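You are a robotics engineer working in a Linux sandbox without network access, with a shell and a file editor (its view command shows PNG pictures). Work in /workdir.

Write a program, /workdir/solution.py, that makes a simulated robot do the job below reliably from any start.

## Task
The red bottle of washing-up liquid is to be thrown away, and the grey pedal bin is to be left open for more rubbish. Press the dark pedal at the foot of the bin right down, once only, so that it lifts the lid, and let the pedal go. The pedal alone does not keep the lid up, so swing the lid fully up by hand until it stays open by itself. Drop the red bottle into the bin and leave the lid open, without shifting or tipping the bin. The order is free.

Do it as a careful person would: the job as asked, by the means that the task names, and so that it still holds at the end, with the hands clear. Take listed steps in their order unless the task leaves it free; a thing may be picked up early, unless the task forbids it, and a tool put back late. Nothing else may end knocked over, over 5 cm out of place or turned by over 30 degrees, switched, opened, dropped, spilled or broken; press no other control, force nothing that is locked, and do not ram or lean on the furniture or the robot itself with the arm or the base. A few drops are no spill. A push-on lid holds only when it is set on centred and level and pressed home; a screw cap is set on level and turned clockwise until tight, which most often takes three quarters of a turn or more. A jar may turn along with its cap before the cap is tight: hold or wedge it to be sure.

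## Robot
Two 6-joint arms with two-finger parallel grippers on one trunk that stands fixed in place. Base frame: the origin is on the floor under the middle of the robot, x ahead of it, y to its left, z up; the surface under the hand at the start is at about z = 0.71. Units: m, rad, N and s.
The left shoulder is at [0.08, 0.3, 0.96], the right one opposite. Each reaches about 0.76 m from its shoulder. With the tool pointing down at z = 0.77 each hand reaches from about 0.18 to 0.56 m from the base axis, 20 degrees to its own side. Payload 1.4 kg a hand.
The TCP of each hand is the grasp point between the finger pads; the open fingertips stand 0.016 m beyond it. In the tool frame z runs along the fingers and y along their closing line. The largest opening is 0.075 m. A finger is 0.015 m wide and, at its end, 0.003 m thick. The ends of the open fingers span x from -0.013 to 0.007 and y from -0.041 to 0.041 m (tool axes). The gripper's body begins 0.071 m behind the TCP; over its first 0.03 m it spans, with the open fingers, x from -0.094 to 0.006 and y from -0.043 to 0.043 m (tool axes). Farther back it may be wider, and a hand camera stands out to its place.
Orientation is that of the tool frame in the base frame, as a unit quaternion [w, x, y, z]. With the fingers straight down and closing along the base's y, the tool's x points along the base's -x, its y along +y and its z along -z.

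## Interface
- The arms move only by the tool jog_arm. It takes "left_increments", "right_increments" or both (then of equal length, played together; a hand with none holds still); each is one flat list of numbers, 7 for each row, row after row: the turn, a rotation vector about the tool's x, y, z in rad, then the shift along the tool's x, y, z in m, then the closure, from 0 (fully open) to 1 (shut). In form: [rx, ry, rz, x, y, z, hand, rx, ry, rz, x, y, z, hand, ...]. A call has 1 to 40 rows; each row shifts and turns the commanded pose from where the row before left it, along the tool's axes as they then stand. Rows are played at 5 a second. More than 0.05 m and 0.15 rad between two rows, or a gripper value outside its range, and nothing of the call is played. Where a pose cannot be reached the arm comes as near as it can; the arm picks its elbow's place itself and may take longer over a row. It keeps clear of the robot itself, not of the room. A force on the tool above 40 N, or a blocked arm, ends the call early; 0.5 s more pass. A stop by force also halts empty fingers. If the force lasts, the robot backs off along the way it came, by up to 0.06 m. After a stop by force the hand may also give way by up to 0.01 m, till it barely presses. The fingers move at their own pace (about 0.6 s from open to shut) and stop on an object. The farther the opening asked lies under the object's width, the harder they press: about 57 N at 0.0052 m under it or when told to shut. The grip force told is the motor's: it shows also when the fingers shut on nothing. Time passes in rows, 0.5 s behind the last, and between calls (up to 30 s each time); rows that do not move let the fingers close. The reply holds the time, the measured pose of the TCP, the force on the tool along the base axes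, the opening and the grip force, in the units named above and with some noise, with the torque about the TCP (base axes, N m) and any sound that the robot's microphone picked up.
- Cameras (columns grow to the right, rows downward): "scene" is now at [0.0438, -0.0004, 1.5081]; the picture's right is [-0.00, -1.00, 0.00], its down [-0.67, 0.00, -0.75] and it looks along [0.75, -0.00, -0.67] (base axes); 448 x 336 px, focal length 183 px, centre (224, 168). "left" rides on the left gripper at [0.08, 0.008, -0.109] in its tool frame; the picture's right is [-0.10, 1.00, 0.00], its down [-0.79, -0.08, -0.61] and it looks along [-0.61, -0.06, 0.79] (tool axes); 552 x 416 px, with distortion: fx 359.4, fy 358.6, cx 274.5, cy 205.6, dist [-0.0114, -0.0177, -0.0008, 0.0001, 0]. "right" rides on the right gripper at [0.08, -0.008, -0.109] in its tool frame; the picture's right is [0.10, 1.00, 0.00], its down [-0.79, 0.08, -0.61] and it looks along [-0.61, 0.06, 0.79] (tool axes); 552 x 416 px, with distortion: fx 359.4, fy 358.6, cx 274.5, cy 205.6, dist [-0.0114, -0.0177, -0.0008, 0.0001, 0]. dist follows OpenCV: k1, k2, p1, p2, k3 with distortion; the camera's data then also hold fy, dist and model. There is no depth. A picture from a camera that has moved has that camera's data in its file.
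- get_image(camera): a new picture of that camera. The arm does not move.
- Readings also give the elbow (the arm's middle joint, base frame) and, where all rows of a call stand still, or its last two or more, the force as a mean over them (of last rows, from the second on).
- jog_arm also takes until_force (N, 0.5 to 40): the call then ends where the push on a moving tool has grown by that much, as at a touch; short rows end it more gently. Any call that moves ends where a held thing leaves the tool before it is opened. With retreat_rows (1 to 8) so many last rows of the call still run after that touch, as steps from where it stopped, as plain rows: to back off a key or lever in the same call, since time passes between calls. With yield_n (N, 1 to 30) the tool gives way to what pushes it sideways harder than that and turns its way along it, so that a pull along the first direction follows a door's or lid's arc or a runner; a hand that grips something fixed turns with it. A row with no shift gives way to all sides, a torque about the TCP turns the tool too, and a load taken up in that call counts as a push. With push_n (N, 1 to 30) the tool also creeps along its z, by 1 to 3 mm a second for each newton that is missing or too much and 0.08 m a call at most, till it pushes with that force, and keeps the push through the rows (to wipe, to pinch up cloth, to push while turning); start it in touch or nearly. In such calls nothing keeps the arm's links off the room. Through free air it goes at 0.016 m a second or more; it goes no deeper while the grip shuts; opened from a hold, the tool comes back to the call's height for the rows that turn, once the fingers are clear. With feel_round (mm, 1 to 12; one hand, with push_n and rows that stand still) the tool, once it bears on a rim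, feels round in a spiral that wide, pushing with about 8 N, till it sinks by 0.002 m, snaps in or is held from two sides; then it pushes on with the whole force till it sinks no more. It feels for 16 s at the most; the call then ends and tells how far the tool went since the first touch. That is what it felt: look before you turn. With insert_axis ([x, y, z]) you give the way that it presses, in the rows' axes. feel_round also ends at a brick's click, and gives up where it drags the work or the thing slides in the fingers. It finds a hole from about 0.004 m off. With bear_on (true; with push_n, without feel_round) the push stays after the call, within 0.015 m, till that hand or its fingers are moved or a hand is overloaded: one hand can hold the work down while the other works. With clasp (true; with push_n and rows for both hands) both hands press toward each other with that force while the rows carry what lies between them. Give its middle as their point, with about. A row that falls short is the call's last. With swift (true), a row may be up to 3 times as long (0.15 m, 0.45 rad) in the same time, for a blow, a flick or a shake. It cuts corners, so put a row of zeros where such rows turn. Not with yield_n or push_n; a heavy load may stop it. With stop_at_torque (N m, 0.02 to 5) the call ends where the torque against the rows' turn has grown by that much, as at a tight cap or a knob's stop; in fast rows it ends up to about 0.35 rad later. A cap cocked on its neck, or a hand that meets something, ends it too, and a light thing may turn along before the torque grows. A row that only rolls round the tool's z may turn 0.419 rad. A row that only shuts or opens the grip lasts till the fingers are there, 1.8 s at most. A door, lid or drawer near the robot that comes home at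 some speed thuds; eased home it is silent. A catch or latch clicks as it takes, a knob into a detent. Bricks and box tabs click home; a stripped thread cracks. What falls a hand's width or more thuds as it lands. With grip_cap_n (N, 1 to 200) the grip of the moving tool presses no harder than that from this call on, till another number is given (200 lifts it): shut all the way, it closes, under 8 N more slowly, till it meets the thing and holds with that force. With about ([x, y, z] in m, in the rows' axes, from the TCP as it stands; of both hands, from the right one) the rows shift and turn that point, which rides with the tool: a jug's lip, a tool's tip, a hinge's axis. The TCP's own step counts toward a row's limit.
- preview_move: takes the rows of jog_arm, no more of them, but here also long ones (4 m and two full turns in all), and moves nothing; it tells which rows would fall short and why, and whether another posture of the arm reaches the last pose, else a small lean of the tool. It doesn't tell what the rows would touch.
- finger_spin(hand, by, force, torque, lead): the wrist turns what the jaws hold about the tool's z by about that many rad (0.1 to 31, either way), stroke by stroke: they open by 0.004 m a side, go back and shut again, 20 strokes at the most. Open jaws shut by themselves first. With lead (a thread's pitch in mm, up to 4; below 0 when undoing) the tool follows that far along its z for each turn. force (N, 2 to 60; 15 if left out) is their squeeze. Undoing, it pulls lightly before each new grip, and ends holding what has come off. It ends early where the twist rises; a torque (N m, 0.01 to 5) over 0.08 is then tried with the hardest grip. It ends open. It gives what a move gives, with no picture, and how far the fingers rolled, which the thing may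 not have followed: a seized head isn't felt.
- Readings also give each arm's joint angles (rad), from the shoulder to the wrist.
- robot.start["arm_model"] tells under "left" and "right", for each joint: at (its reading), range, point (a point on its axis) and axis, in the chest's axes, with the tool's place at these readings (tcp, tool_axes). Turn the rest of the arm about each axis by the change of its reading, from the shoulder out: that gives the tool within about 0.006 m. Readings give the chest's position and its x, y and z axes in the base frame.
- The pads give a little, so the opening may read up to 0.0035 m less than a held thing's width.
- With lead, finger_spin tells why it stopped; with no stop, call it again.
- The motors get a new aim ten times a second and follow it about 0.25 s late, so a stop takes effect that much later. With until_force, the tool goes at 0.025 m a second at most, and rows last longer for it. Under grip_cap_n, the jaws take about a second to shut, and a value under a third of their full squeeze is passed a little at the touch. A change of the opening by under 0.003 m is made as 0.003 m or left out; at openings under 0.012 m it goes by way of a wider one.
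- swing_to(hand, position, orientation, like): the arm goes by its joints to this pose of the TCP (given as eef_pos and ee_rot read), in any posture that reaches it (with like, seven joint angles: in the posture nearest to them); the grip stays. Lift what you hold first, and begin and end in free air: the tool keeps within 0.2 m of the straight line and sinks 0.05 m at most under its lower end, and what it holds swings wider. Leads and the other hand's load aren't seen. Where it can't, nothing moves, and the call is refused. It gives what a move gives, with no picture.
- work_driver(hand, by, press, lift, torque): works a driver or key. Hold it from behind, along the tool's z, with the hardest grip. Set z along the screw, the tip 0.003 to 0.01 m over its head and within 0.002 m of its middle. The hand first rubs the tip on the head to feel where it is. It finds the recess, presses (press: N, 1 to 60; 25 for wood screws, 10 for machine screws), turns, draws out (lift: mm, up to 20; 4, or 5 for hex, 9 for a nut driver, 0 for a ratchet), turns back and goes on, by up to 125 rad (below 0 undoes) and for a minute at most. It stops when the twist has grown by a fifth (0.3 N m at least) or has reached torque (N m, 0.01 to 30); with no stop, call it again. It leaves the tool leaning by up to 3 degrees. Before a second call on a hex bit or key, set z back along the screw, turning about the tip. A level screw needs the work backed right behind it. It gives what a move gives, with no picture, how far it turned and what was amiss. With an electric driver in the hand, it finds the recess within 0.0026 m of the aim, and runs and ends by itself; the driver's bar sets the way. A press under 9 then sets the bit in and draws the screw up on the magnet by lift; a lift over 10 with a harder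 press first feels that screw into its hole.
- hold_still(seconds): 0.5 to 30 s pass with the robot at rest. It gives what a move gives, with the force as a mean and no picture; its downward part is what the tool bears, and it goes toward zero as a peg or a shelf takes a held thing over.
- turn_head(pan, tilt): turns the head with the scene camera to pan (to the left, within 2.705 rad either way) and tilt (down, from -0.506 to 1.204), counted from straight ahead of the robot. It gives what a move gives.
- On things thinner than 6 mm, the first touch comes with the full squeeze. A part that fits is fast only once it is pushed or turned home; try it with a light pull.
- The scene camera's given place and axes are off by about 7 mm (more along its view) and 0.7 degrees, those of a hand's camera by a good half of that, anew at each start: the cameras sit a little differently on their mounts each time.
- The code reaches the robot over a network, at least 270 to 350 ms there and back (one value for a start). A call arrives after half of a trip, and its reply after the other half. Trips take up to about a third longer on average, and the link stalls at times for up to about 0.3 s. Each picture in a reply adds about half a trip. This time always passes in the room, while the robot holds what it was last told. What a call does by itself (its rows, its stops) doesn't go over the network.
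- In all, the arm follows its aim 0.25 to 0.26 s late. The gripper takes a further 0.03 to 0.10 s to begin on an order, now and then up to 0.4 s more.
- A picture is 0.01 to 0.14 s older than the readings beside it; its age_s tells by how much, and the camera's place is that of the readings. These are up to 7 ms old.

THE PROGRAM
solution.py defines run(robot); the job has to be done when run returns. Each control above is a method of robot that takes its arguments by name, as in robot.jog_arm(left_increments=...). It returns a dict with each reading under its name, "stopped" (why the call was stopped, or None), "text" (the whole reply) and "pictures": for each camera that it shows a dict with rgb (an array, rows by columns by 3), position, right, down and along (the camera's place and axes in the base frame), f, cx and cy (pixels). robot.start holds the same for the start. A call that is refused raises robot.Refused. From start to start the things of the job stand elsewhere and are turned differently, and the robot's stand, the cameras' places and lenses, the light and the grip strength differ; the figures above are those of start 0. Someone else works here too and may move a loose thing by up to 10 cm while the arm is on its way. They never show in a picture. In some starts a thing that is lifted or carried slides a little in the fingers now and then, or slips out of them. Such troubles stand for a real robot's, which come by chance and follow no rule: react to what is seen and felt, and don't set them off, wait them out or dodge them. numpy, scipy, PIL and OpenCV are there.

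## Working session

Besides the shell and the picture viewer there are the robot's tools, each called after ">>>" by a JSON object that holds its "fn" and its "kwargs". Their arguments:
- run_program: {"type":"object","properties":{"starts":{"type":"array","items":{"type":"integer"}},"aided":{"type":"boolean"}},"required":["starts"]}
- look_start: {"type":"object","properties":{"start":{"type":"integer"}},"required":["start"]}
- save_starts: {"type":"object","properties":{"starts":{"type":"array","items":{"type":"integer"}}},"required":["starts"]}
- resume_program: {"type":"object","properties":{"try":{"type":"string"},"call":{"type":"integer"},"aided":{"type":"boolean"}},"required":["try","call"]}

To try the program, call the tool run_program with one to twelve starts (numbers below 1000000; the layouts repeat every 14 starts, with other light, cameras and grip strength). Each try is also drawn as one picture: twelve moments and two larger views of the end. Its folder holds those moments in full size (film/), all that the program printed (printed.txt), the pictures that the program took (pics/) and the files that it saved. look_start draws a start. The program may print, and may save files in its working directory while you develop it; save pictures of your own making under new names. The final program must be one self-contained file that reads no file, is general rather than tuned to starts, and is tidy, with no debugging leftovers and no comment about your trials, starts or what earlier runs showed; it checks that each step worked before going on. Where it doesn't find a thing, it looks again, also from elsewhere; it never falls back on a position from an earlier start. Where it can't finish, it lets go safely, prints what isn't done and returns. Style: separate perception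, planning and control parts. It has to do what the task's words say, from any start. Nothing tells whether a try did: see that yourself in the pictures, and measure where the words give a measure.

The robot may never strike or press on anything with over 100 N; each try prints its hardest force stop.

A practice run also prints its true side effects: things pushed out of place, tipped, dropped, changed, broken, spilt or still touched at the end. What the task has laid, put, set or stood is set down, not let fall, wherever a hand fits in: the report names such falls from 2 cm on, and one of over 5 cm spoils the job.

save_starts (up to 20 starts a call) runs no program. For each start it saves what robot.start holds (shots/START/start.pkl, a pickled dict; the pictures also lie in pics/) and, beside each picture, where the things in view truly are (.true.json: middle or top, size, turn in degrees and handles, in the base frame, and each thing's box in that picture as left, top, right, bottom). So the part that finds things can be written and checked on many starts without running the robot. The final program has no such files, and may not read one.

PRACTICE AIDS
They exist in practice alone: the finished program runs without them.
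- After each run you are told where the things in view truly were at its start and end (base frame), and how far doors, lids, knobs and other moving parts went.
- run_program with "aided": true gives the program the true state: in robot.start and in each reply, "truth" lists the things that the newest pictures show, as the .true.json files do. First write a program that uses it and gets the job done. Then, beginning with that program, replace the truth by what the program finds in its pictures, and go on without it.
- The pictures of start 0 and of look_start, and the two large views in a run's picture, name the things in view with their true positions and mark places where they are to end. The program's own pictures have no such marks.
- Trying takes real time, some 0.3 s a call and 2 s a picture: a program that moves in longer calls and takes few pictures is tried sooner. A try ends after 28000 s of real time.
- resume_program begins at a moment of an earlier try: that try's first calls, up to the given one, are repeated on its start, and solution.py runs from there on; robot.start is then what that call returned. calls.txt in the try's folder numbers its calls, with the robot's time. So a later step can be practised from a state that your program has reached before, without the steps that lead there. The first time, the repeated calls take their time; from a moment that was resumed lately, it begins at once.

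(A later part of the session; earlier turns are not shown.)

View /workdir/runs/034_start114/film.png

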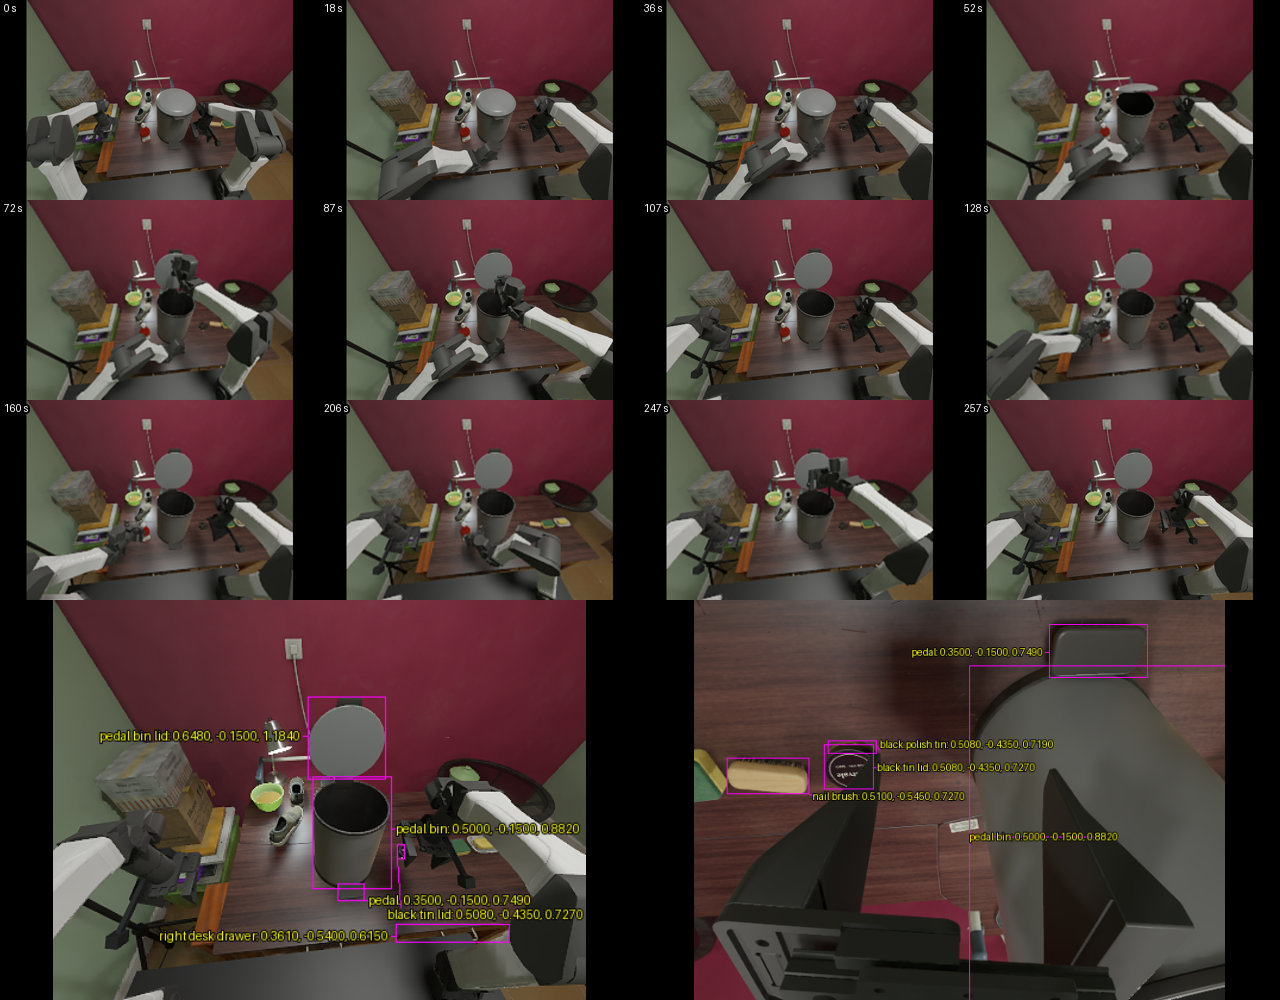

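```bash
cd /workdir && cut -c1-220 runs/034_start114/calls.txt | sed -n 52,125p; ls runs/034_start114 runs/034_start114/film
```

```text
52 105.7 s jog_arm
53 106.8 s swing_to
54 107.2 s get_image
55 108.0 s get_image
56 110.6 s jog_arm
57 114.4 s jog_arm
58 114.9 s get_image
59 118.0 s jog_arm
60 118.3 s get_image
61 121.3 s jog_arm
62 121.7 s get_image
63 124.9 s jog_arm
64 125.3 s get_image
65 128.2 s jog_arm
66 129.4 s jog_arm
67 130.9 s jog_arm
68 133.8 s jog_arm
69 135.6 s hold_still
70 137.1 s jog_arm
71 139.0 s hold_still
72 142.6 s jog_arm
73 143.0 s get_image
74 148.5 s jog_arm
75 149.5 s swing_to
76 149.9 s get_image
77 152.1 s jog_arm
78 156.2 s jog_arm
79 156.5 s get_image
80 159.7 s jog_arm
81 160.1 s get_image
82 163.1 s jog_arm
83 163.5 s get_image
84 166.6 s jog_arm
85 167.0 s get_image
86 170.0 s jog_arm
87 171.3 s jog_arm
88 174.0 s jog_arm
89 176.3 s jog_arm
90 178.2 s hold_still
91 179.7 s jog_arm
92 181.6 s hold_still
93 184.9 s jog_arm
94 185.2 s get_image
95 190.6 s jog_arm
96 191.8 s swing_to
97 192.2 s get_image
98 194.9 s jog_arm
99 200.7 s jog_arm
100 206.0 s jog_arm
101 206.4 s get_image
102 209.8 s jog_arm
103 210.2 s get_image
104 212.9 s jog_arm
105 213.3 s get_image
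106 216.3 s jog_arm
107 216.7 s get_image
108 219.5 s jog_arm
109 221.0 s jog_arm
110 223.7 s jog_arm
111 227.8 s jog_arm
112 233.7 s jog_arm
113 234.1 s get_image
114 236.7 s jog_arm
115 241.2 s jog_arm
116 245.2 s jog_arm
117 246.7 s jog_arm
118 248.6 s hold_still
119 249.0 s get_image
120 254.8 s jog_arm
121 255.9 s swing_to
122 256.3 s get_image
123 256.9 s get_image
runs/034_start114:
calls.txt
film
film.png
pics
printed.txt
solution.py

runs/034_start114/film:
00_0s.png
01_18s.png
02_36s.png
03_52s.png
04_72s.png
05_87s.png
06_107s.png
07_128s.png
08_160s.png
09_206s.png
10_247s.png
11_257s.png
```

>>> {"fn": "run_program", "kwargs": {"starts": [124,125,129,132,137,138,139,142,143,146,151,156]}}

```text
start 124: the program ran to its end; ended at 162 s after 79 calls; force stops 0; side effects: none; picture: runs/035_start124/film.png
truly, at the start (base frame, m): pedal middle [0.4, -0.1, 0.749], turned to -0.0 degrees (shut 0.0, open 6.0); pedal bin lid middle [0.549, -0.1, 1.073], turned to -0.0 degrees (shut 0.0, open 94.0); washing-up liquid middle [0.51, 0.231, 0.822], turned -159.0 degrees; pedal bin middle [0.55, -0.1, 0.882], turned -90.0 degrees; black tin lid middle [0.558, -0.385, 0.727], turned -90.0 degrees; black polish tin middle [0.558, -0.385, 0.719], turned -90.0 degrees; nail brush middle [0.56, -0.495, 0.727], turned -102.0 degrees; right desk drawer middle [0.411, -0.49, 0.615], slid to 0.0 (shut 0.0, open 0.26); sticker middle [0.712, -0.23, 0.71], turned -80.0 degrees; sponge middle [0.558, -0.615, 0.726]; left desk drawer middle [0.411, 0.01, 0.615], slid to 0.0 (shut 0.0, open 0.26); right trainer middle [0.762, 0.139, 0.758], turned -29.0 degrees; yellow toothbrush middle [0.757, -0.114, 0.718], turned 20.0 degrees
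truly, at the end (base frame, m): pedal middle [0.4, -0.1, 0.749], turned to -0.0 degrees (shut 0.0, open 6.0); pedal bin lid middle [0.698, -0.1, 1.184], turned to 94.0 degrees (shut 0.0, open 94.0); washing-up liquid middle [0.602, -0.117, 0.849], turned 170.0 degrees; pedal bin middle [0.55, -0.1, 0.882], turned -90.0 degrees; black tin lid middle [0.558, -0.385, 0.727], turned -90.0 degrees; black polish tin middle [0.558, -0.385, 0.719], turned -90.0 degrees; nail brush middle [0.56, -0.495, 0.727], turned -102.0 degrees; right desk drawer middle [0.411, -0.49, 0.615], slid to 0.0 (shut 0.0, open 0.26)
truly, parts that move: pedal turns from 0 (shut) to 6 (open) degrees: -0 at the start, -0 to 6.5 on the way, -0 at the end; pedal bin lid turns from 0 (shut) to 94 (open) degrees: -0 at the start, -0 to 94 on the way, 94 at the end; right desk drawer slides from 0 (shut) to 260 (open) mm: 0 at the start, 0 to 0 on the way, 0 at the end; left desk drawer slides from 0 (shut) to 260 (open) mm: 0 at the start, 0 to 0 on the way, 0 at the end
The bottle is in the bin and the lid stands open.

start 125: the program ran to its end; ended at 158 s after 77 calls; force stops 0; side effects: none; picture: runs/035_start125/film.png
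truly, at the start (base frame, m): pedal middle [0.4, -0.1, 0.749], turned to -0.0 degrees (shut 0.0, open 6.0); pedal bin lid middle [0.549, -0.1, 1.073], turned to -0.0 degrees (shut 0.0, open 94.0); washing-up liquid middle [0.432, 0.245, 0.822], turned -177.0 degrees; pedal bin middle [0.55, -0.1, 0.882], turned -90.0 degrees; black tin lid middle [0.558, -0.385, 0.727], turned -90.0 degrees; black polish tin middle [0.558, -0.385, 0.719], turned -90.0 degrees; nail brush middle [0.56, -0.495, 0.727], turned -102.0 degrees; right desk drawer middle [0.411, -0.49, 0.615], slid to 0.0 (shut 0.0, open 0.26); sticker middle [0.712, -0.23, 0.71], turned -80.0 degrees; sponge middle [0.558, -0.615, 0.726]; left desk drawer middle [0.411, 0.01, 0.615], slid to 0.0 (shut 0.0, open 0.26)
truly, at the end (base frame, m): pedal middle [0.4, -0.1, 0.749], turned to -0.0 degrees (shut 0.0, open 6.0); pedal bin lid middle [0.698, -0.1, 1.184], turned to 94.0 degrees (shut 0.0, open 94.0); washing-up liquid middle [0.587, -0.053, 0.844], turned 129.0 degrees; pedal bin middle [0.55, -0.1, 0.882], turned -90.0 degrees; black tin lid middle [0.558, -0.385, 0.727], turned -90.0 degrees; black polish tin middle [0.558, -0.385, 0.719], turned -90.0 degrees; nail brush middle [0.56, -0.495, 0.727], turned -102.0 degrees; right desk drawer middle [0.411, -0.49, 0.615], slid to 0.0 (shut 0.0, open 0.26)
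truly, parts that move: pedal turns from 0 (shut) to 6 (open) degrees: -0 at the start, -0 to 6.5 on the way, -0 at the end; pedal bin lid turns from 0 (shut) to 94 (open) degrees: -0 at the start, -0 to 94 on the way, 94 at the end; right desk drawer slides from 0 (shut) to 260 (open) mm: 0 at the start, 0 to 0 on the way, 0 at the end; left desk drawer slides from 0 (shut) to 260 (open) mm: 0 at the start, 0 to 0 on the way, 0 at the end
The bottle is in the bin and the lid stands open.

start 129: the program ran to its end; ended at 175 s after 81 calls; force stops 0; side effects: none; picture: runs/035_start129/film.png
truly, at the start (base frame, m): pedal middle [0.495, 0.0, 0.749], turned to -0.0 degrees (shut 0.0, open 6.0); pedal bin lid middle [0.6, -0.105, 1.073], turned to -0.0 degrees (shut 0.0, open 94.0); washing-up liquid middle [0.754, 0.206, 0.822], turned -151.0 degrees; pedal bin middle [0.601, -0.106, 0.882], turned -135.0 degrees; black tin lid middle [0.405, -0.313, 0.727], turned -135.0 degrees; black polish tin middle [0.405, -0.313, 0.719], turned -135.0 degrees; nail brush middle [0.329, -0.392, 0.727], turned -147.0 degrees; sponge middle [0.243, -0.476, 0.726]; sticker middle [0.624, -0.313, 0.71], turned -125.0 degrees; right desk drawer middle [0.227, -0.284, 0.615], slid to 0.0 (shut 0.0, open 0.26); yellow toothbrush middle [0.737, -0.262, 0.718], turned -25.0 degrees; left desk drawer middle [0.581, 0.07, 0.615], slid to 0.0 (shut 0.0, open 0.26); soap dish middle [0.151, -0.575, 0.722], turned -135.0 degrees
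truly, at the end (base frame, m): pedal middle [0.495, 0.0, 0.749], turned to -0.0 degrees (shut 0.0, open 6.0); pedal bin lid middle [0.705, -0.211, 1.184], turned to 94.0 degrees (shut 0.0, open 94.0); washing-up liquid middle [0.543, -0.073, 0.847], turned -179.0 degrees; pedal bin middle [0.601, -0.106, 0.882], turned -135.0 degrees; nail brush middle [0.329, -0.392, 0.727], turned -147.0 degrees; black tin lid middle [0.405, -0.313, 0.727], turned -135.0 degrees; sponge middle [0.243, -0.476, 0.726]; black polish tin middle [0.405, -0.313, 0.719], turned -135.0 degrees; bar of soap middle [0.151, -0.575, 0.734], turned -135.0 degrees; right desk drawer middle [0.227, -0.284, 0.615], slid to 0.0 (shut 0.0, open 0.26); soap dish middle [0.151, -0.575, 0.722], turned -135.0 degrees; sticker middle [0.624, -0.313, 0.71], turned -125.0 degrees
truly, parts that move: pedal turns from 0 (shut) to 6 (open) degrees: -0 at the start, -0 to 6.5 on the way, -0 at the end; pedal bin lid turns from 0 (shut) to 94 (open) degrees: -0 at the start, -0 to 94 on the way, 94 at the end; right desk drawer slides from 0 (shut) to 260 (open) mm: 0 at the start, 0 to 0 on the way, 0 at the end; left desk drawer slides from 0 (shut) to 260 (open) mm: 0 at the start, 0 to 0 on the way, 0 at the end
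The bottle is in the bin and the lid stands open.

start 132: the program ran to its end; ended at 159 s after 75 calls; force stops 0; side effects: none; picture: runs/035_start132/film.png
truly, at the start (base frame, m): pedal middle [0.495, -0.071, 0.749], turned to -0.0 degrees (shut 0.0, open 6.0); pedal bin lid middle [0.6, -0.176, 1.073], turned to -0.0 degrees (shut 0.0, open 94.0); washing-up liquid middle [0.7, 0.02, 0.822], turned 104.0 degrees; pedal bin middle [0.601, -0.177, 0.882], turned -135.0 degrees; black tin lid middle [0.405, -0.384, 0.727], turned -135.0 degrees; black polish tin middle [0.405, -0.384, 0.719], turned -135.0 degrees; nail brush middle [0.329, -0.463, 0.727], turned -147.0 degrees; right desk drawer middle [0.227, -0.355, 0.615], slid to 0.0 (shut 0.0, open 0.26); sponge middle [0.243, -0.547, 0.726]; sticker middle [0.624, -0.383, 0.71], turned -125.0 degrees; soap dish middle [0.151, -0.646, 0.722], turned -135.0 degrees; left desk drawer middle [0.581, -0.001, 0.615], slid to 0.0 (shut 0.0, open 0.26)
truly, at the end (base frame, m): pedal middle [0.495, -0.07, 0.749], turned to -0.0 degrees (shut 0.0, open 6.0); pedal bin lid middle [0.706, -0.281, 1.184], turned to 94.0 degrees (shut 0.0, open 94.0); washing-up liquid middle [0.604, -0.176, 0.759], turned 41.0 degrees; pedal bin middle [0.601, -0.177, 0.882], turned -135.0 degrees; nail brush middle [0.329, -0.463, 0.727], turned -147.0 degrees; black tin lid middle [0.405, -0.384, 0.727], turned -135.0 degrees; black polish tin middle [0.405, -0.384, 0.719], turned -135.0 degrees; sponge middle [0.243, -0.547, 0.726]; right desk drawer middle [0.227, -0.355, 0.615], slid to 0.0 (shut 0.0, open 0.26); bar of soap middle [0.151, -0.646, 0.734], turned -135.0 degrees; soap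 dish middle [0.151, -0.646, 0.722], turned -135.0 degrees; sticker middle [0.624, -0.383, 0.71], turned -125.0 degrees
truly, parts that move: pedal turns from 0 (shut) to 6 (open) degrees: -0 at the start, -0 to 6.5 on the way, -0 at the end; pedal bin lid turns from 0 (shut) to 94 (open) degrees: -0 at the start, -0 to 94 on the way, 94 at the end; right desk drawer slides from 0 (shut) to 260 (open) mm: 0 at the start, 0 to 0 on the way, 0 at the end; left desk drawer slides from 0 (shut) to 260 (open) mm: 0 at the start, 0 to 0 on the way, 0 at the end
The bottle is in the bin and the lid stands open.

start 137: the program ran to its end; ended at 158 s after 75 calls; force stops 0; side effects: none; picture: runs/035_start137/film.png
truly, at the start (base frame, m): pedal middle [0.392, -0.071, 0.749], turned to -0.0 degrees (shut 0.0, open 6.0); pedal bin lid middle [0.539, -0.095, 1.073], turned to -0.0 degrees (shut 0.0, open 94.0); washing-up liquid middle [0.512, 0.191, 0.822], turned -26.0 degrees; pedal bin middle [0.54, -0.095, 0.882], turned -99.0 degrees; black tin lid middle [0.608, -0.335, 0.727], turned -90.0 degrees; black polish tin middle [0.608, -0.335, 0.719], turned -90.0 degrees; nail brush middle [0.61, -0.445, 0.727], turned -102.0 degrees; right desk drawer middle [0.461, -0.44, 0.615], slid to 0.0 (shut 0.0, open 0.26); left desk drawer middle [0.461, 0.06, 0.615], slid to 0.0 (shut 0.0, open 0.26); sponge middle [0.608, -0.565, 0.726]; sticker middle [0.762, -0.18, 0.71], turned -80.0 degrees; right trainer middle [0.812, 0.189, 0.758], turned -29.0 degrees
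truly, at the end (base frame, m): pedal middle [0.392, -0.071, 0.749], turned to -0.0 degrees (shut 0.0, open 6.0); pedal bin lid middle [0.686, -0.119, 1.184], turned to 94.0 degrees (shut 0.0, open 94.0); washing-up liquid middle [0.595, -0.092, 0.843], turned -81.0 degrees; pedal bin middle [0.54, -0.095, 0.882], turned -99.0 degrees; black tin lid middle [0.608, -0.335, 0.727], turned -90.0 degrees; right desk drawer middle [0.461, -0.44, 0.615], slid to 0.0 (shut 0.0, open 0.26); black polish tin middle [0.608, -0.335, 0.719], turned -90.0 degrees; nail brush middle [0.61, -0.445, 0.727], turned -102.0 degrees
truly, parts that move: pedal turns from 0 (shut) to 6 (open) degrees: -0 at the start, -0 to 6.5 on the way, -0 at the end; pedal bin lid turns from 0 (shut) to 94 (open) degrees: -0 at the start, -0 to 94 on the way, 94 at the end; right desk drawer slides from 0 (shut) to 260 (open) mm: 0 at the start, 0 to 0 on the way, 0 at the end; left desk drawer slides from 0 (shut) to 260 (open) mm: 0 at the start, 0 to 0 on the way, 0 at the end
The bottle is in the bin and the lid stands open.

start 138: the program ran to its end; ended at 158 s after 76 calls; force stops 0; side effects: none; picture: runs/035_start138/film.png
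truly, at the start (base frame, m): pedal middle [0.4, -0.1, 0.749], turned to -0.0 degrees (shut 0.0, open 6.0); pedal bin lid middle [0.549, -0.1, 1.073], turned to -0.0 degrees (shut 0.0, open 94.0); washing-up liquid middle [0.51, 0.231, 0.822], turned -159.0 degrees; pedal bin middle [0.55, -0.1, 0.882], turned -90.0 degrees; black tin lid middle [0.558, -0.385, 0.727], turned -90.0 degrees; black polish tin middle [0.558, -0.385, 0.719], turned -90.0 degrees; nail brush middle [0.56, -0.495, 0.727], turned -102.0 degrees; right desk drawer middle [0.411, -0.49, 0.615], slid to 0.0 (shut 0.0, open 0.26); sticker middle [0.712, -0.23, 0.71], turned -80.0 degrees; sponge middle [0.558, -0.615, 0.726]; left desk drawer middle [0.411, 0.01, 0.615], slid to 0.0 (shut 0.0, open 0.26); right trainer middle [0.762, 0.139, 0.758], turned -29.0 degrees; yellow toothbrush middle [0.757, -0.114, 0.718], turned 20.0 degrees
truly, at the end (base frame, m): pedal middle [0.4, -0.1, 0.749], turned to -0.0 degrees (shut 0.0, open 6.0); pedal bin lid middle [0.698, -0.1, 1.184], turned to 94.0 degrees (shut 0.0, open 94.0); washing-up liquid middle [0.561, -0.162, 0.846], turned -172.0 degrees; pedal bin middle [0.55, -0.1, 0.882], turned -90.0 degrees; black tin lid middle [0.558, -0.385, 0.727], turned -90.0 degrees; black polish tin middle [0.558, -0.385, 0.719], turned -90.0 degrees; nail brush middle [0.56, -0.495, 0.727], turned -102.0 degrees; right desk drawer middle [0.411, -0.49, 0.615], slid to 0.0 (shut 0.0, open 0.26)
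truly, parts that move: pedal turns from 0 (shut) to 6 (open) degrees: -0 at the start, -0 to 6.5 on the way, -0 at the end; pedal bin lid turns from 0 (shut) to 94 (open) degrees: -0 at the start, -0 to 94 on the way, 94 at the end; right desk drawer slides from 0 (shut) to 260 (open) mm: 0 at the start, 0 to 0 on the way, 0 at the end; left desk drawer slides from 0 (shut) to 260 (open) mm: 0 at the start, 0 to 0 on the way, 0 at the end
The bottle is in the bin and the lid stands open.

start 139: the program ran to its end; ended at 156 s after 79 calls; force stops 0; side effects: none; picture: runs/035_start139/film.png
truly, at the start (base frame, m): pedal middle [0.4, -0.1, 0.749], turned to -0.0 degrees (shut 0.0, open 6.0); pedal bin lid middle [0.549, -0.1, 1.073], turned to -0.0 degrees (shut 0.0, open 94.0); washing-up liquid middle [0.432, 0.245, 0.822], turned -177.0 degrees; pedal bin middle [0.55, -0.1, 0.882], turned -90.0 degrees; black tin lid middle [0.558, -0.385, 0.727], turned -90.0 degrees; black polish tin middle [0.558, -0.385, 0.719], turned -90.0 degrees; nail brush middle [0.56, -0.495, 0.727], turned -102.0 degrees; right desk drawer middle [0.411, -0.49, 0.615], slid to 0.0 (shut 0.0, open 0.26); sticker middle [0.712, -0.23, 0.71], turned -80.0 degrees; sponge middle [0.558, -0.615, 0.726]; left desk drawer middle [0.411, 0.01, 0.615], slid to 0.0 (shut 0.0, open 0.26)
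truly, at the end (base frame, m): pedal middle [0.4, -0.1, 0.749], turned to -0.0 degrees (shut 0.0, open 6.0); pedal bin lid middle [0.698, -0.1, 1.184], turned to 94.0 degrees (shut 0.0, open 94.0); washing-up liquid middle [0.604, -0.115, 0.844], turned 78.0 degrees; pedal bin middle [0.55, -0.1, 0.882], turned -90.0 degrees; black tin lid middle [0.558, -0.385, 0.727], turned -90.0 degrees; black polish tin middle [0.558, -0.385, 0.719], turned -90.0 degrees; nail brush middle [0.56, -0.495, 0.727], turned -102.0 degrees; right desk drawer middle [0.411, -0.49, 0.615], slid to 0.0 (shut 0.0, open 0.26)
truly, parts that move: pedal turns from 0 (shut) to 6 (open) degrees: -0 at the start, -0 to 6.5 on the way, -0 at the end; pedal bin lid turns from 0 (shut) to 94 (open) degrees: -0 at the start, -0 to 94 on the way, 94 at the end; right desk drawer slides from 0 (shut) to 260 (open) mm: 0 at the start, 0 to 0 on the way, 0 at the end; left desk drawer slides from 0 (shut) to 260 (open) mm: 0 at the start, 0 to 0 on the way, 0 at the end
The bottle is in the bin and the lid stands open.

start 142: the program ran to its end; ended at 159 s after 78 calls; force stops 0; side effects: none; picture: runs/035_start142/film.png
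truly, at the start (base frame, m): pedal middle [0.35, -0.15, 0.749], turned to -0.0 degrees (shut 0.0, open 6.0); pedal bin lid middle [0.499, -0.15, 1.073], turned to -0.0 degrees (shut 0.0, open 94.0); washing-up liquid middle [0.436, 0.067, 0.822], turned 112.0 degrees; pedal bin middle [0.5, -0.15, 0.882], turned -90.0 degrees; nail brush middle [0.51, -0.545, 0.727], turned -102.0 degrees; right desk drawer middle [0.361, -0.54, 0.615], slid to 0.0 (shut 0.0, open 0.26); left desk drawer middle [0.361, -0.04, 0.615], slid to 0.0 (shut 0.0, open 0.26); sticker middle [0.662, -0.28, 0.71], turned -80.0 degrees; right trainer middle [0.712, 0.089, 0.758], turned -29.0 degrees; sponge middle [0.508, -0.665, 0.726]
truly, at the end (base frame, m): pedal middle [0.35, -0.15, 0.749], turned to -0.0 degrees (shut 0.0, open 6.0); pedal bin lid middle [0.648, -0.15, 1.184], turned to 94.0 degrees (shut 0.0, open 94.0); washing-up liquid middle [0.499, -0.152, 0.759], turned 25.0 degrees; pedal bin middle [0.5, -0.15, 0.882], turned -90.0 degrees; black tin lid middle [0.508, -0.435, 0.727], turned -90.0 degrees; black polish tin middle [0.508, -0.435, 0.719], turned -90.0 degrees; nail brush middle [0.51, -0.545, 0.727], turned -102.0 degrees; right desk drawer middle [0.361, -0.54, 0.615], slid to 0.0 (shut 0.0, open 0.26)
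truly, parts that move: pedal turns from 0 (shut) to 6 (open) degrees: -0 at the start, -0 to 6.5 on the way, -0 at the end; pedal bin lid turns from 0 (shut) to 94 (open) degrees: -0 at the start, -0 to 94 on the way, 94 at the end; right desk drawer slides from 0 (shut) to 260 (open) mm: 0 at the start, 0 to 0 on the way, 0 at the end; left desk drawer slides from 0 (shut) to 260 (open) mm: 0 at the start, 0 to 0 on the way, 0 at the end
The bottle is in the bin and the lid stands open.

start 143: the program ran to its end; ended at 156 s after 78 calls; force stops 0; side effects: none; picture: runs/035_start143/film.png
truly, at the start (base frame, m): pedal middle [0.495, 0.0, 0.749], turned to -0.0 degrees (shut 0.0, open 6.0); pedal bin lid middle [0.6, -0.105, 1.073], turned to -0.0 degrees (shut 0.0, open 94.0); washing-up liquid middle [0.754, 0.206, 0.822], turned -151.0 degrees; pedal bin middle [0.601, -0.106, 0.882], turned -135.0 degrees; black tin lid middle [0.405, -0.313, 0.727], turned -135.0 degrees; black polish tin middle [0.405, -0.313, 0.719], turned -135.0 degrees; nail brush middle [0.329, -0.392, 0.727], turned -147.0 degrees; sponge middle [0.243, -0.476, 0.726]; sticker middle [0.624, -0.313, 0.71], turned -125.0 degrees; right desk drawer middle [0.227, -0.284, 0.615], slid to 0.0 (shut 0.0, open 0.26); yellow toothbrush middle [0.737, -0.262, 0.718], turned -25.0 degrees; left desk drawer middle [0.581, 0.07, 0.615], slid to 0.0 (shut 0.0, open 0.26)
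truly, at the end (base frame, m): pedal middle [0.495, 0.0, 0.749], turned to -0.0 degrees (shut 0.0, open 6.0); pedal bin lid middle [0.706, -0.211, 1.184], turned to 94.0 degrees (shut 0.0, open 94.0); washing-up liquid middle [0.651, -0.129, 0.843], turned -114.0 degrees; pedal bin middle [0.601, -0.106, 0.882], turned -135.0 degrees; nail brush middle [0.329, -0.392, 0.727], turned -147.0 degrees; black tin lid middle [0.405, -0.313, 0.727], turned -135.0 degrees; sponge middle [0.243, -0.476, 0.726]; black polish tin middle [0.405, -0.313, 0.719], turned -135.0 degrees; bar of soap middle [0.151, -0.575, 0.734], turned -135.0 degrees; right desk drawer middle [0.227, -0.284, 0.615], slid to 0.0 (shut 0.0, open 0.26); soap dish middle [0.151, -0.575, 0.722], turned -135.0 degrees; sticker middle [0.624, -0.313, 0.71], turned -125.0 degrees
truly, parts that move: pedal turns from 0 (shut) to 6 (open) degrees: -0 at the start, -0 to 6.5 on the way, -0 at the end; pedal bin lid turns from 0 (shut) to 94 (open) degrees: -0 at the start, -0 to 94 on the way, 94 at the end; right desk drawer slides from 0 (shut) to 260 (open) mm: 0 at the start, 0 to 0 on the way, 0 at the end; left desk drawer slides from 0 (shut) to 260 (open) mm: 0 at the start, 0 to 0 on the way, 0 at the end
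The bottle is in the bin and the lid stands open.

start 146: the program ran to its end; ended at 160 s after 78 calls; force stops 0; side effects: none; picture: runs/035_start146/film.png
truly, at the start (base frame, m): pedal middle [0.495, -0.071, 0.749], turned to -0.0 degrees (shut 0.0, open 6.0); pedal bin lid middle [0.6, -0.176, 1.073], turned to -0.0 degrees (shut 0.0, open 94.0); washing-up liquid middle [0.7, 0.02, 0.822], turned 104.0 degrees; pedal bin middle [0.601, -0.177, 0.882], turned -135.0 degrees; black tin lid middle [0.405, -0.384, 0.727], turned -135.0 degrees; black polish tin middle [0.405, -0.384, 0.719], turned -135.0 degrees; nail brush middle [0.329, -0.463, 0.727], turned -147.0 degrees; right desk drawer middle [0.227, -0.355, 0.615], slid to 0.0 (shut 0.0, open 0.26); sponge middle [0.243, -0.547, 0.726]; sticker middle [0.624, -0.383, 0.71], turned -125.0 degrees; bar of soap middle [0.151, -0.646, 0.734], turned -135.0 degrees; soap dish middle [0.151, -0.646, 0.722], turned -135.0 degrees; left desk drawer middle [0.581, -0.001, 0.615], slid to 0.0 (shut 0.0, open 0.26)
truly, at the end (base frame, m): pedal middle [0.495, -0.071, 0.749], turned to -0.0 degrees (shut 0.0, open 6.0); pedal bin lid middle [0.706, -0.281, 1.184], turned to 94.0 degrees (shut 0.0, open 94.0); washing-up liquid middle [0.601, -0.18, 0.759], turned 49.0 degrees; pedal bin middle [0.601, -0.177, 0.882], turned -135.0 degrees; nail brush middle [0.329, -0.463, 0.727], turned -147.0 degrees; black tin lid middle [0.405, -0.384, 0.727], turned -135.0 degrees; black polish tin middle [0.405, -0.384, 0.719], turned -135.0 degrees; sponge middle [0.243, -0.547, 0.726]; right desk drawer middle [0.227, -0.355, 0.615], slid to 0.0 (shut 0.0, open 0.26); bar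 of soap middle [0.151, -0.646, 0.734], turned -135.0 degrees; soap dish middle [0.151, -0.646, 0.722], turned -135.0 degrees; sticker middle [0.624, -0.383, 0.71], turned -125.0 degrees
truly, parts that move: pedal turns from 0 (shut) to 6 (open) degrees: -0 at the start, -0 to 6.5 on the way, -0 at the end; pedal bin lid turns from 0 (shut) to 94 (open) degrees: -0 at the start, -0 to 94 on the way, 94 at the end; right desk drawer slides from 0 (shut) to 260 (open) mm: 0 at the start, 0 to 0 on the way, 0 at the end; left desk drawer slides from 0 (shut) to 260 (open) mm: 0 at the start, 0 to 0 on the way, 0 at the end
The bottle is in the bin and the lid stands open.

start 151: the program ran to its end; ended at 167 s after 77 calls; force stops 0; side effects: none; picture: runs/035_start151/film.png
truly, at the start (base frame, m): pedal middle [0.392, -0.071, 0.749], turned to -0.0 degrees (shut 0.0, open 6.0); pedal bin lid middle [0.539, -0.095, 1.073], turned to -0.0 degrees (shut 0.0, open 94.0); washing-up liquid middle [0.512, 0.191, 0.822], turned -26.0 degrees; pedal bin middle [0.54, -0.095, 0.882], turned -99.0 degrees; black tin lid middle [0.608, -0.335, 0.727], turned -90.0 degrees; black polish tin middle [0.608, -0.335, 0.719], turned -90.0 degrees; nail brush middle [0.61, -0.445, 0.727], turned -102.0 degrees; right desk drawer middle [0.461, -0.44, 0.615], slid to 0.0 (shut 0.0, open 0.26); left desk drawer middle [0.461, 0.06, 0.615], slid to 0.0 (shut 0.0, open 0.26); sponge middle [0.608, -0.565, 0.726]; sticker middle [0.762, -0.18, 0.71], turned -80.0 degrees; right trainer middle [0.812, 0.189, 0.758], turned -29.0 degrees
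truly, at the end (base frame, m): pedal middle [0.392, -0.071, 0.749], turned to -0.0 degrees (shut 0.0, open 6.0); pedal bin lid middle [0.686, -0.119, 1.184], turned to 94.0 degrees (shut 0.0, open 94.0); washing-up liquid middle [0.576, -0.14, 0.849], turned -50.0 degrees; pedal bin middle [0.54, -0.095, 0.882], turned -99.0 degrees; black tin lid middle [0.608, -0.335, 0.727], turned -90.0 degrees; right desk drawer middle [0.461, -0.44, 0.615], slid to 0.0 (shut 0.0, open 0.26); black polish tin middle [0.608, -0.335, 0.719], turned -90.0 degrees; nail brush middle [0.61, -0.445, 0.727], turned -102.0 degrees
truly, parts that move: pedal turns from 0 (shut) to 6 (open) degrees: -0 at the start, -0 to 6.5 on the way, -0 at the end; pedal bin lid turns from 0 (shut) to 94 (open) degrees: -0 at the start, -0 to 94 on the way, 94 at the end; right desk drawer slides from 0 (shut) to 260 (open) mm: 0 at the start, 0 to 0 on the way, 0 at the end; left desk drawer slides from 0 (shut) to 260 (open) mm: 0 at the start, 0 to 0 on the way, 0 at the end
The bottle is in the bin and the lid stands open.

start 156: the program ran to its end; ended at 156 s after 76 calls; force stops 0; side effects: none; picture: runs/035_start156/film.png
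truly, at the start (base frame, m): pedal middle [0.35, -0.15, 0.749], turned to -0.0 degrees (shut 0.0, open 6.0); pedal bin lid middle [0.499, -0.15, 1.073], turned to -0.0 degrees (shut 0.0, open 94.0); washing-up liquid middle [0.436, 0.067, 0.822], turned 112.0 degrees; pedal bin middle [0.5, -0.15, 0.882], turned -90.0 degrees; nail brush middle [0.51, -0.545, 0.727], turned -102.0 degrees; right desk drawer middle [0.361, -0.54, 0.615], slid to 0.0 (shut 0.0, open 0.26); left desk drawer middle [0.361, -0.04, 0.615], slid to 0.0 (shut 0.0, open 0.26); sticker middle [0.662, -0.28, 0.71], turned -80.0 degrees; right trainer middle [0.712, 0.089, 0.758], turned -29.0 degrees; sponge middle [0.508, -0.665, 0.726]
truly, at the end (base frame, m): pedal middle [0.35, -0.15, 0.749], turned to -0.0 degrees (shut 0.0, open 6.0); pedal bin lid middle [0.648, -0.15, 1.184], turned to 94.0 degrees (shut 0.0, open 94.0); washing-up liquid middle [0.501, -0.152, 0.759], turned 24.0 degrees; pedal bin middle [0.5, -0.15, 0.882], turned -90.0 degrees; black tin lid middle [0.508, -0.435, 0.727], turned -90.0 degrees; black polish tin middle [0.508, -0.435, 0.719], turned -90.0 degrees; nail brush middle [0.51, -0.545, 0.727], turned -102.0 degrees; right desk drawer middle [0.361, -0.54, 0.615], slid to 0.0 (shut 0.0, open 0.26)
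truly, parts that move: pedal turns from 0 (shut) to 6 (open) degrees: -0 at the start, -0 to 6.5 on the way, -0 at the end; pedal bin lid turns from 0 (shut) to 94 (open) degrees: -0 at the start, -0 to 94 on the way, 94 at the end; right desk drawer slides from 0 (shut) to 260 (open) mm: 0 at the start, 0 to 0 on the way, 0 at the end; left desk drawer slides from 0 (shut) to 260 (open) mm: 0 at the start, 0 to 0 on the way, 0 at the end
The bottle is in the bin and the lid stands open.
```

```bash
cd /workdir && md5sum solution.py keep/solution_v2.py runs/034_start112/solution.py runs/035_start156/solution.py && awk 'length>120' solution.py | wc -l && grep -nE "truth|note\(|show\(|pickle|\bopen\(|imwrite|np\.save" solution.py; for d in runs/034_* runs/035_*; do echo "$d $(grep -c Trouble $d/printed.txt) $(tail -1 $d/printed.txt)"; done
```

```text
d108d1501c25a2489cc3177644a3b934  solution.py
d108d1501c25a2489cc3177644a3b934  keep/solution_v2.py
d108d1501c25a2489cc3177644a3b934  runs/034_start112/solution.py
d108d1501c25a2489cc3177644a3b934  runs/035_start156/solution.py
0
runs/034_start112 0 The bottle is in the bin and the lid stands open.
runs/034_start113 0 The bottle is in the bin and the lid stands open.
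runs/034_start114 2 The bottle is in the bin and the lid stands open.
runs/034_start115 0 The bottle is in the bin and the lid stands open.
runs/034_start116 0 The bottle is in the bin and the lid stands open.
runs/034_start117 0 The bottle is in the bin and the lid stands open.
runs/034_start118 0 The bottle is in the bin and the lid stands open.
runs/034_start119 1 The bottle is in the bin and the lid stands open.
runs/034_start120 0 The bottle is in the bin and the lid stands open.
runs/034_start121 0 The bottle is in the bin and the lid stands open.
runs/034_start122 0 The bottle is in the bin and the lid stands open.
runs/034_start123 0 The bottle is in the bin and the lid stands open.
runs/035_start124 0 The bottle is in the bin and the lid stands open.
runs/035_start125 0 The bottle is in the bin and the lid stands open.
runs/035_start129 0 The bottle is in the bin and the lid stands open.
runs/035_start132 0 The bottle is in the bin and the lid stands open.
runs/035_start137 0 The bottle is in the bin and the lid stands open.
runs/035_start138 0 The bottle is in the bin and the lid stands open.
runs/035_start139 0 The bottle is in the bin and the lid stands open.
runs/035_start142 0 The bottle is in the bin and the lid stands open.
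runs/035_start143 0 The bottle is in the bin and the lid stands open.
runs/035_start146 0 The bottle is in the bin and the lid stands open.
runs/035_start151 0 The bottle is in the bin and the lid stands open.
runs/035_start156 0 The bottle is in the bin and the lid stands open.
```

View /workdir/runs/035_start146/film.png

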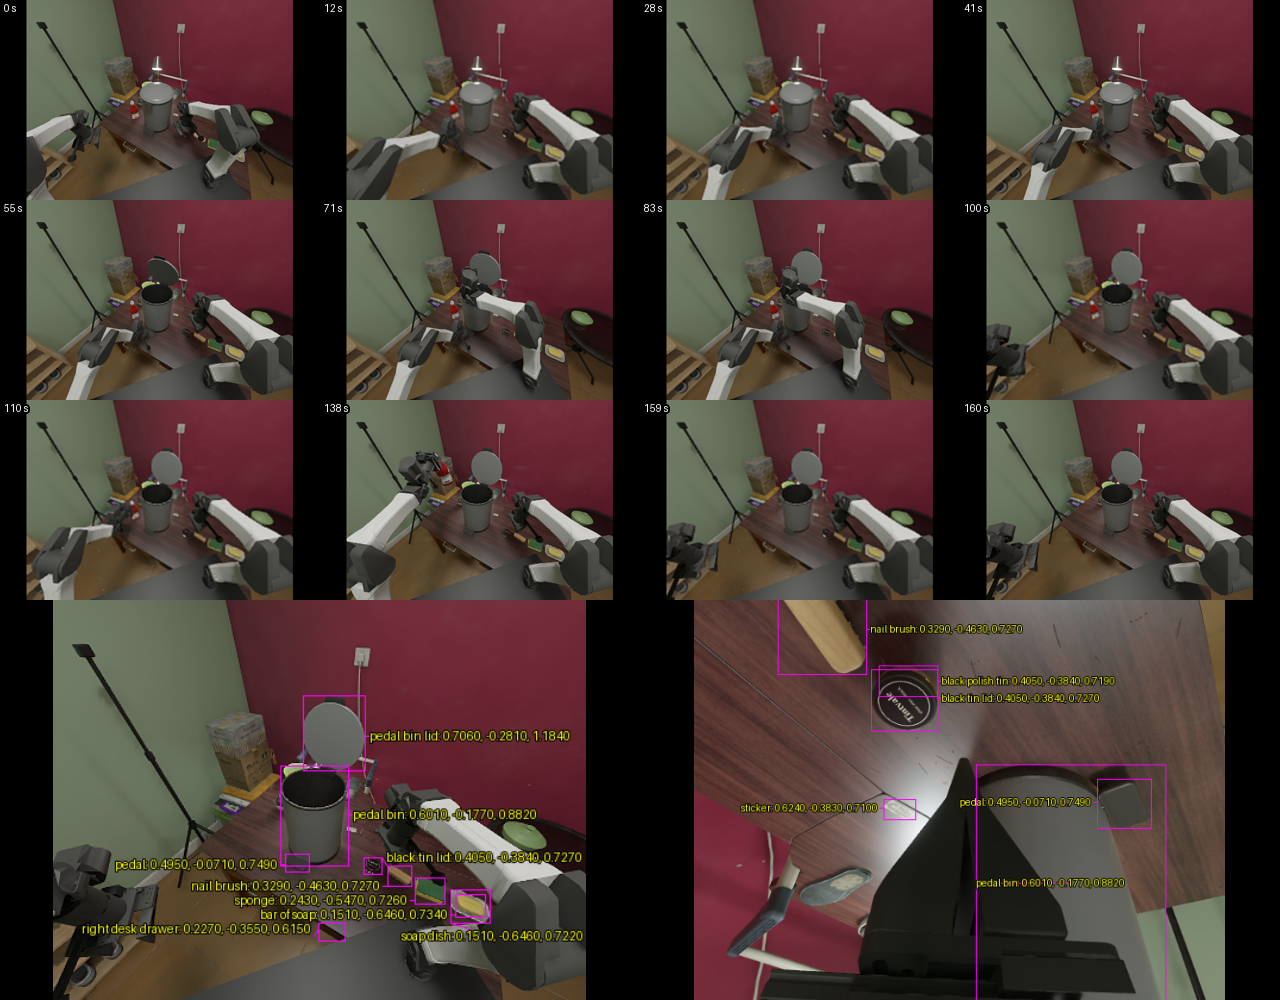

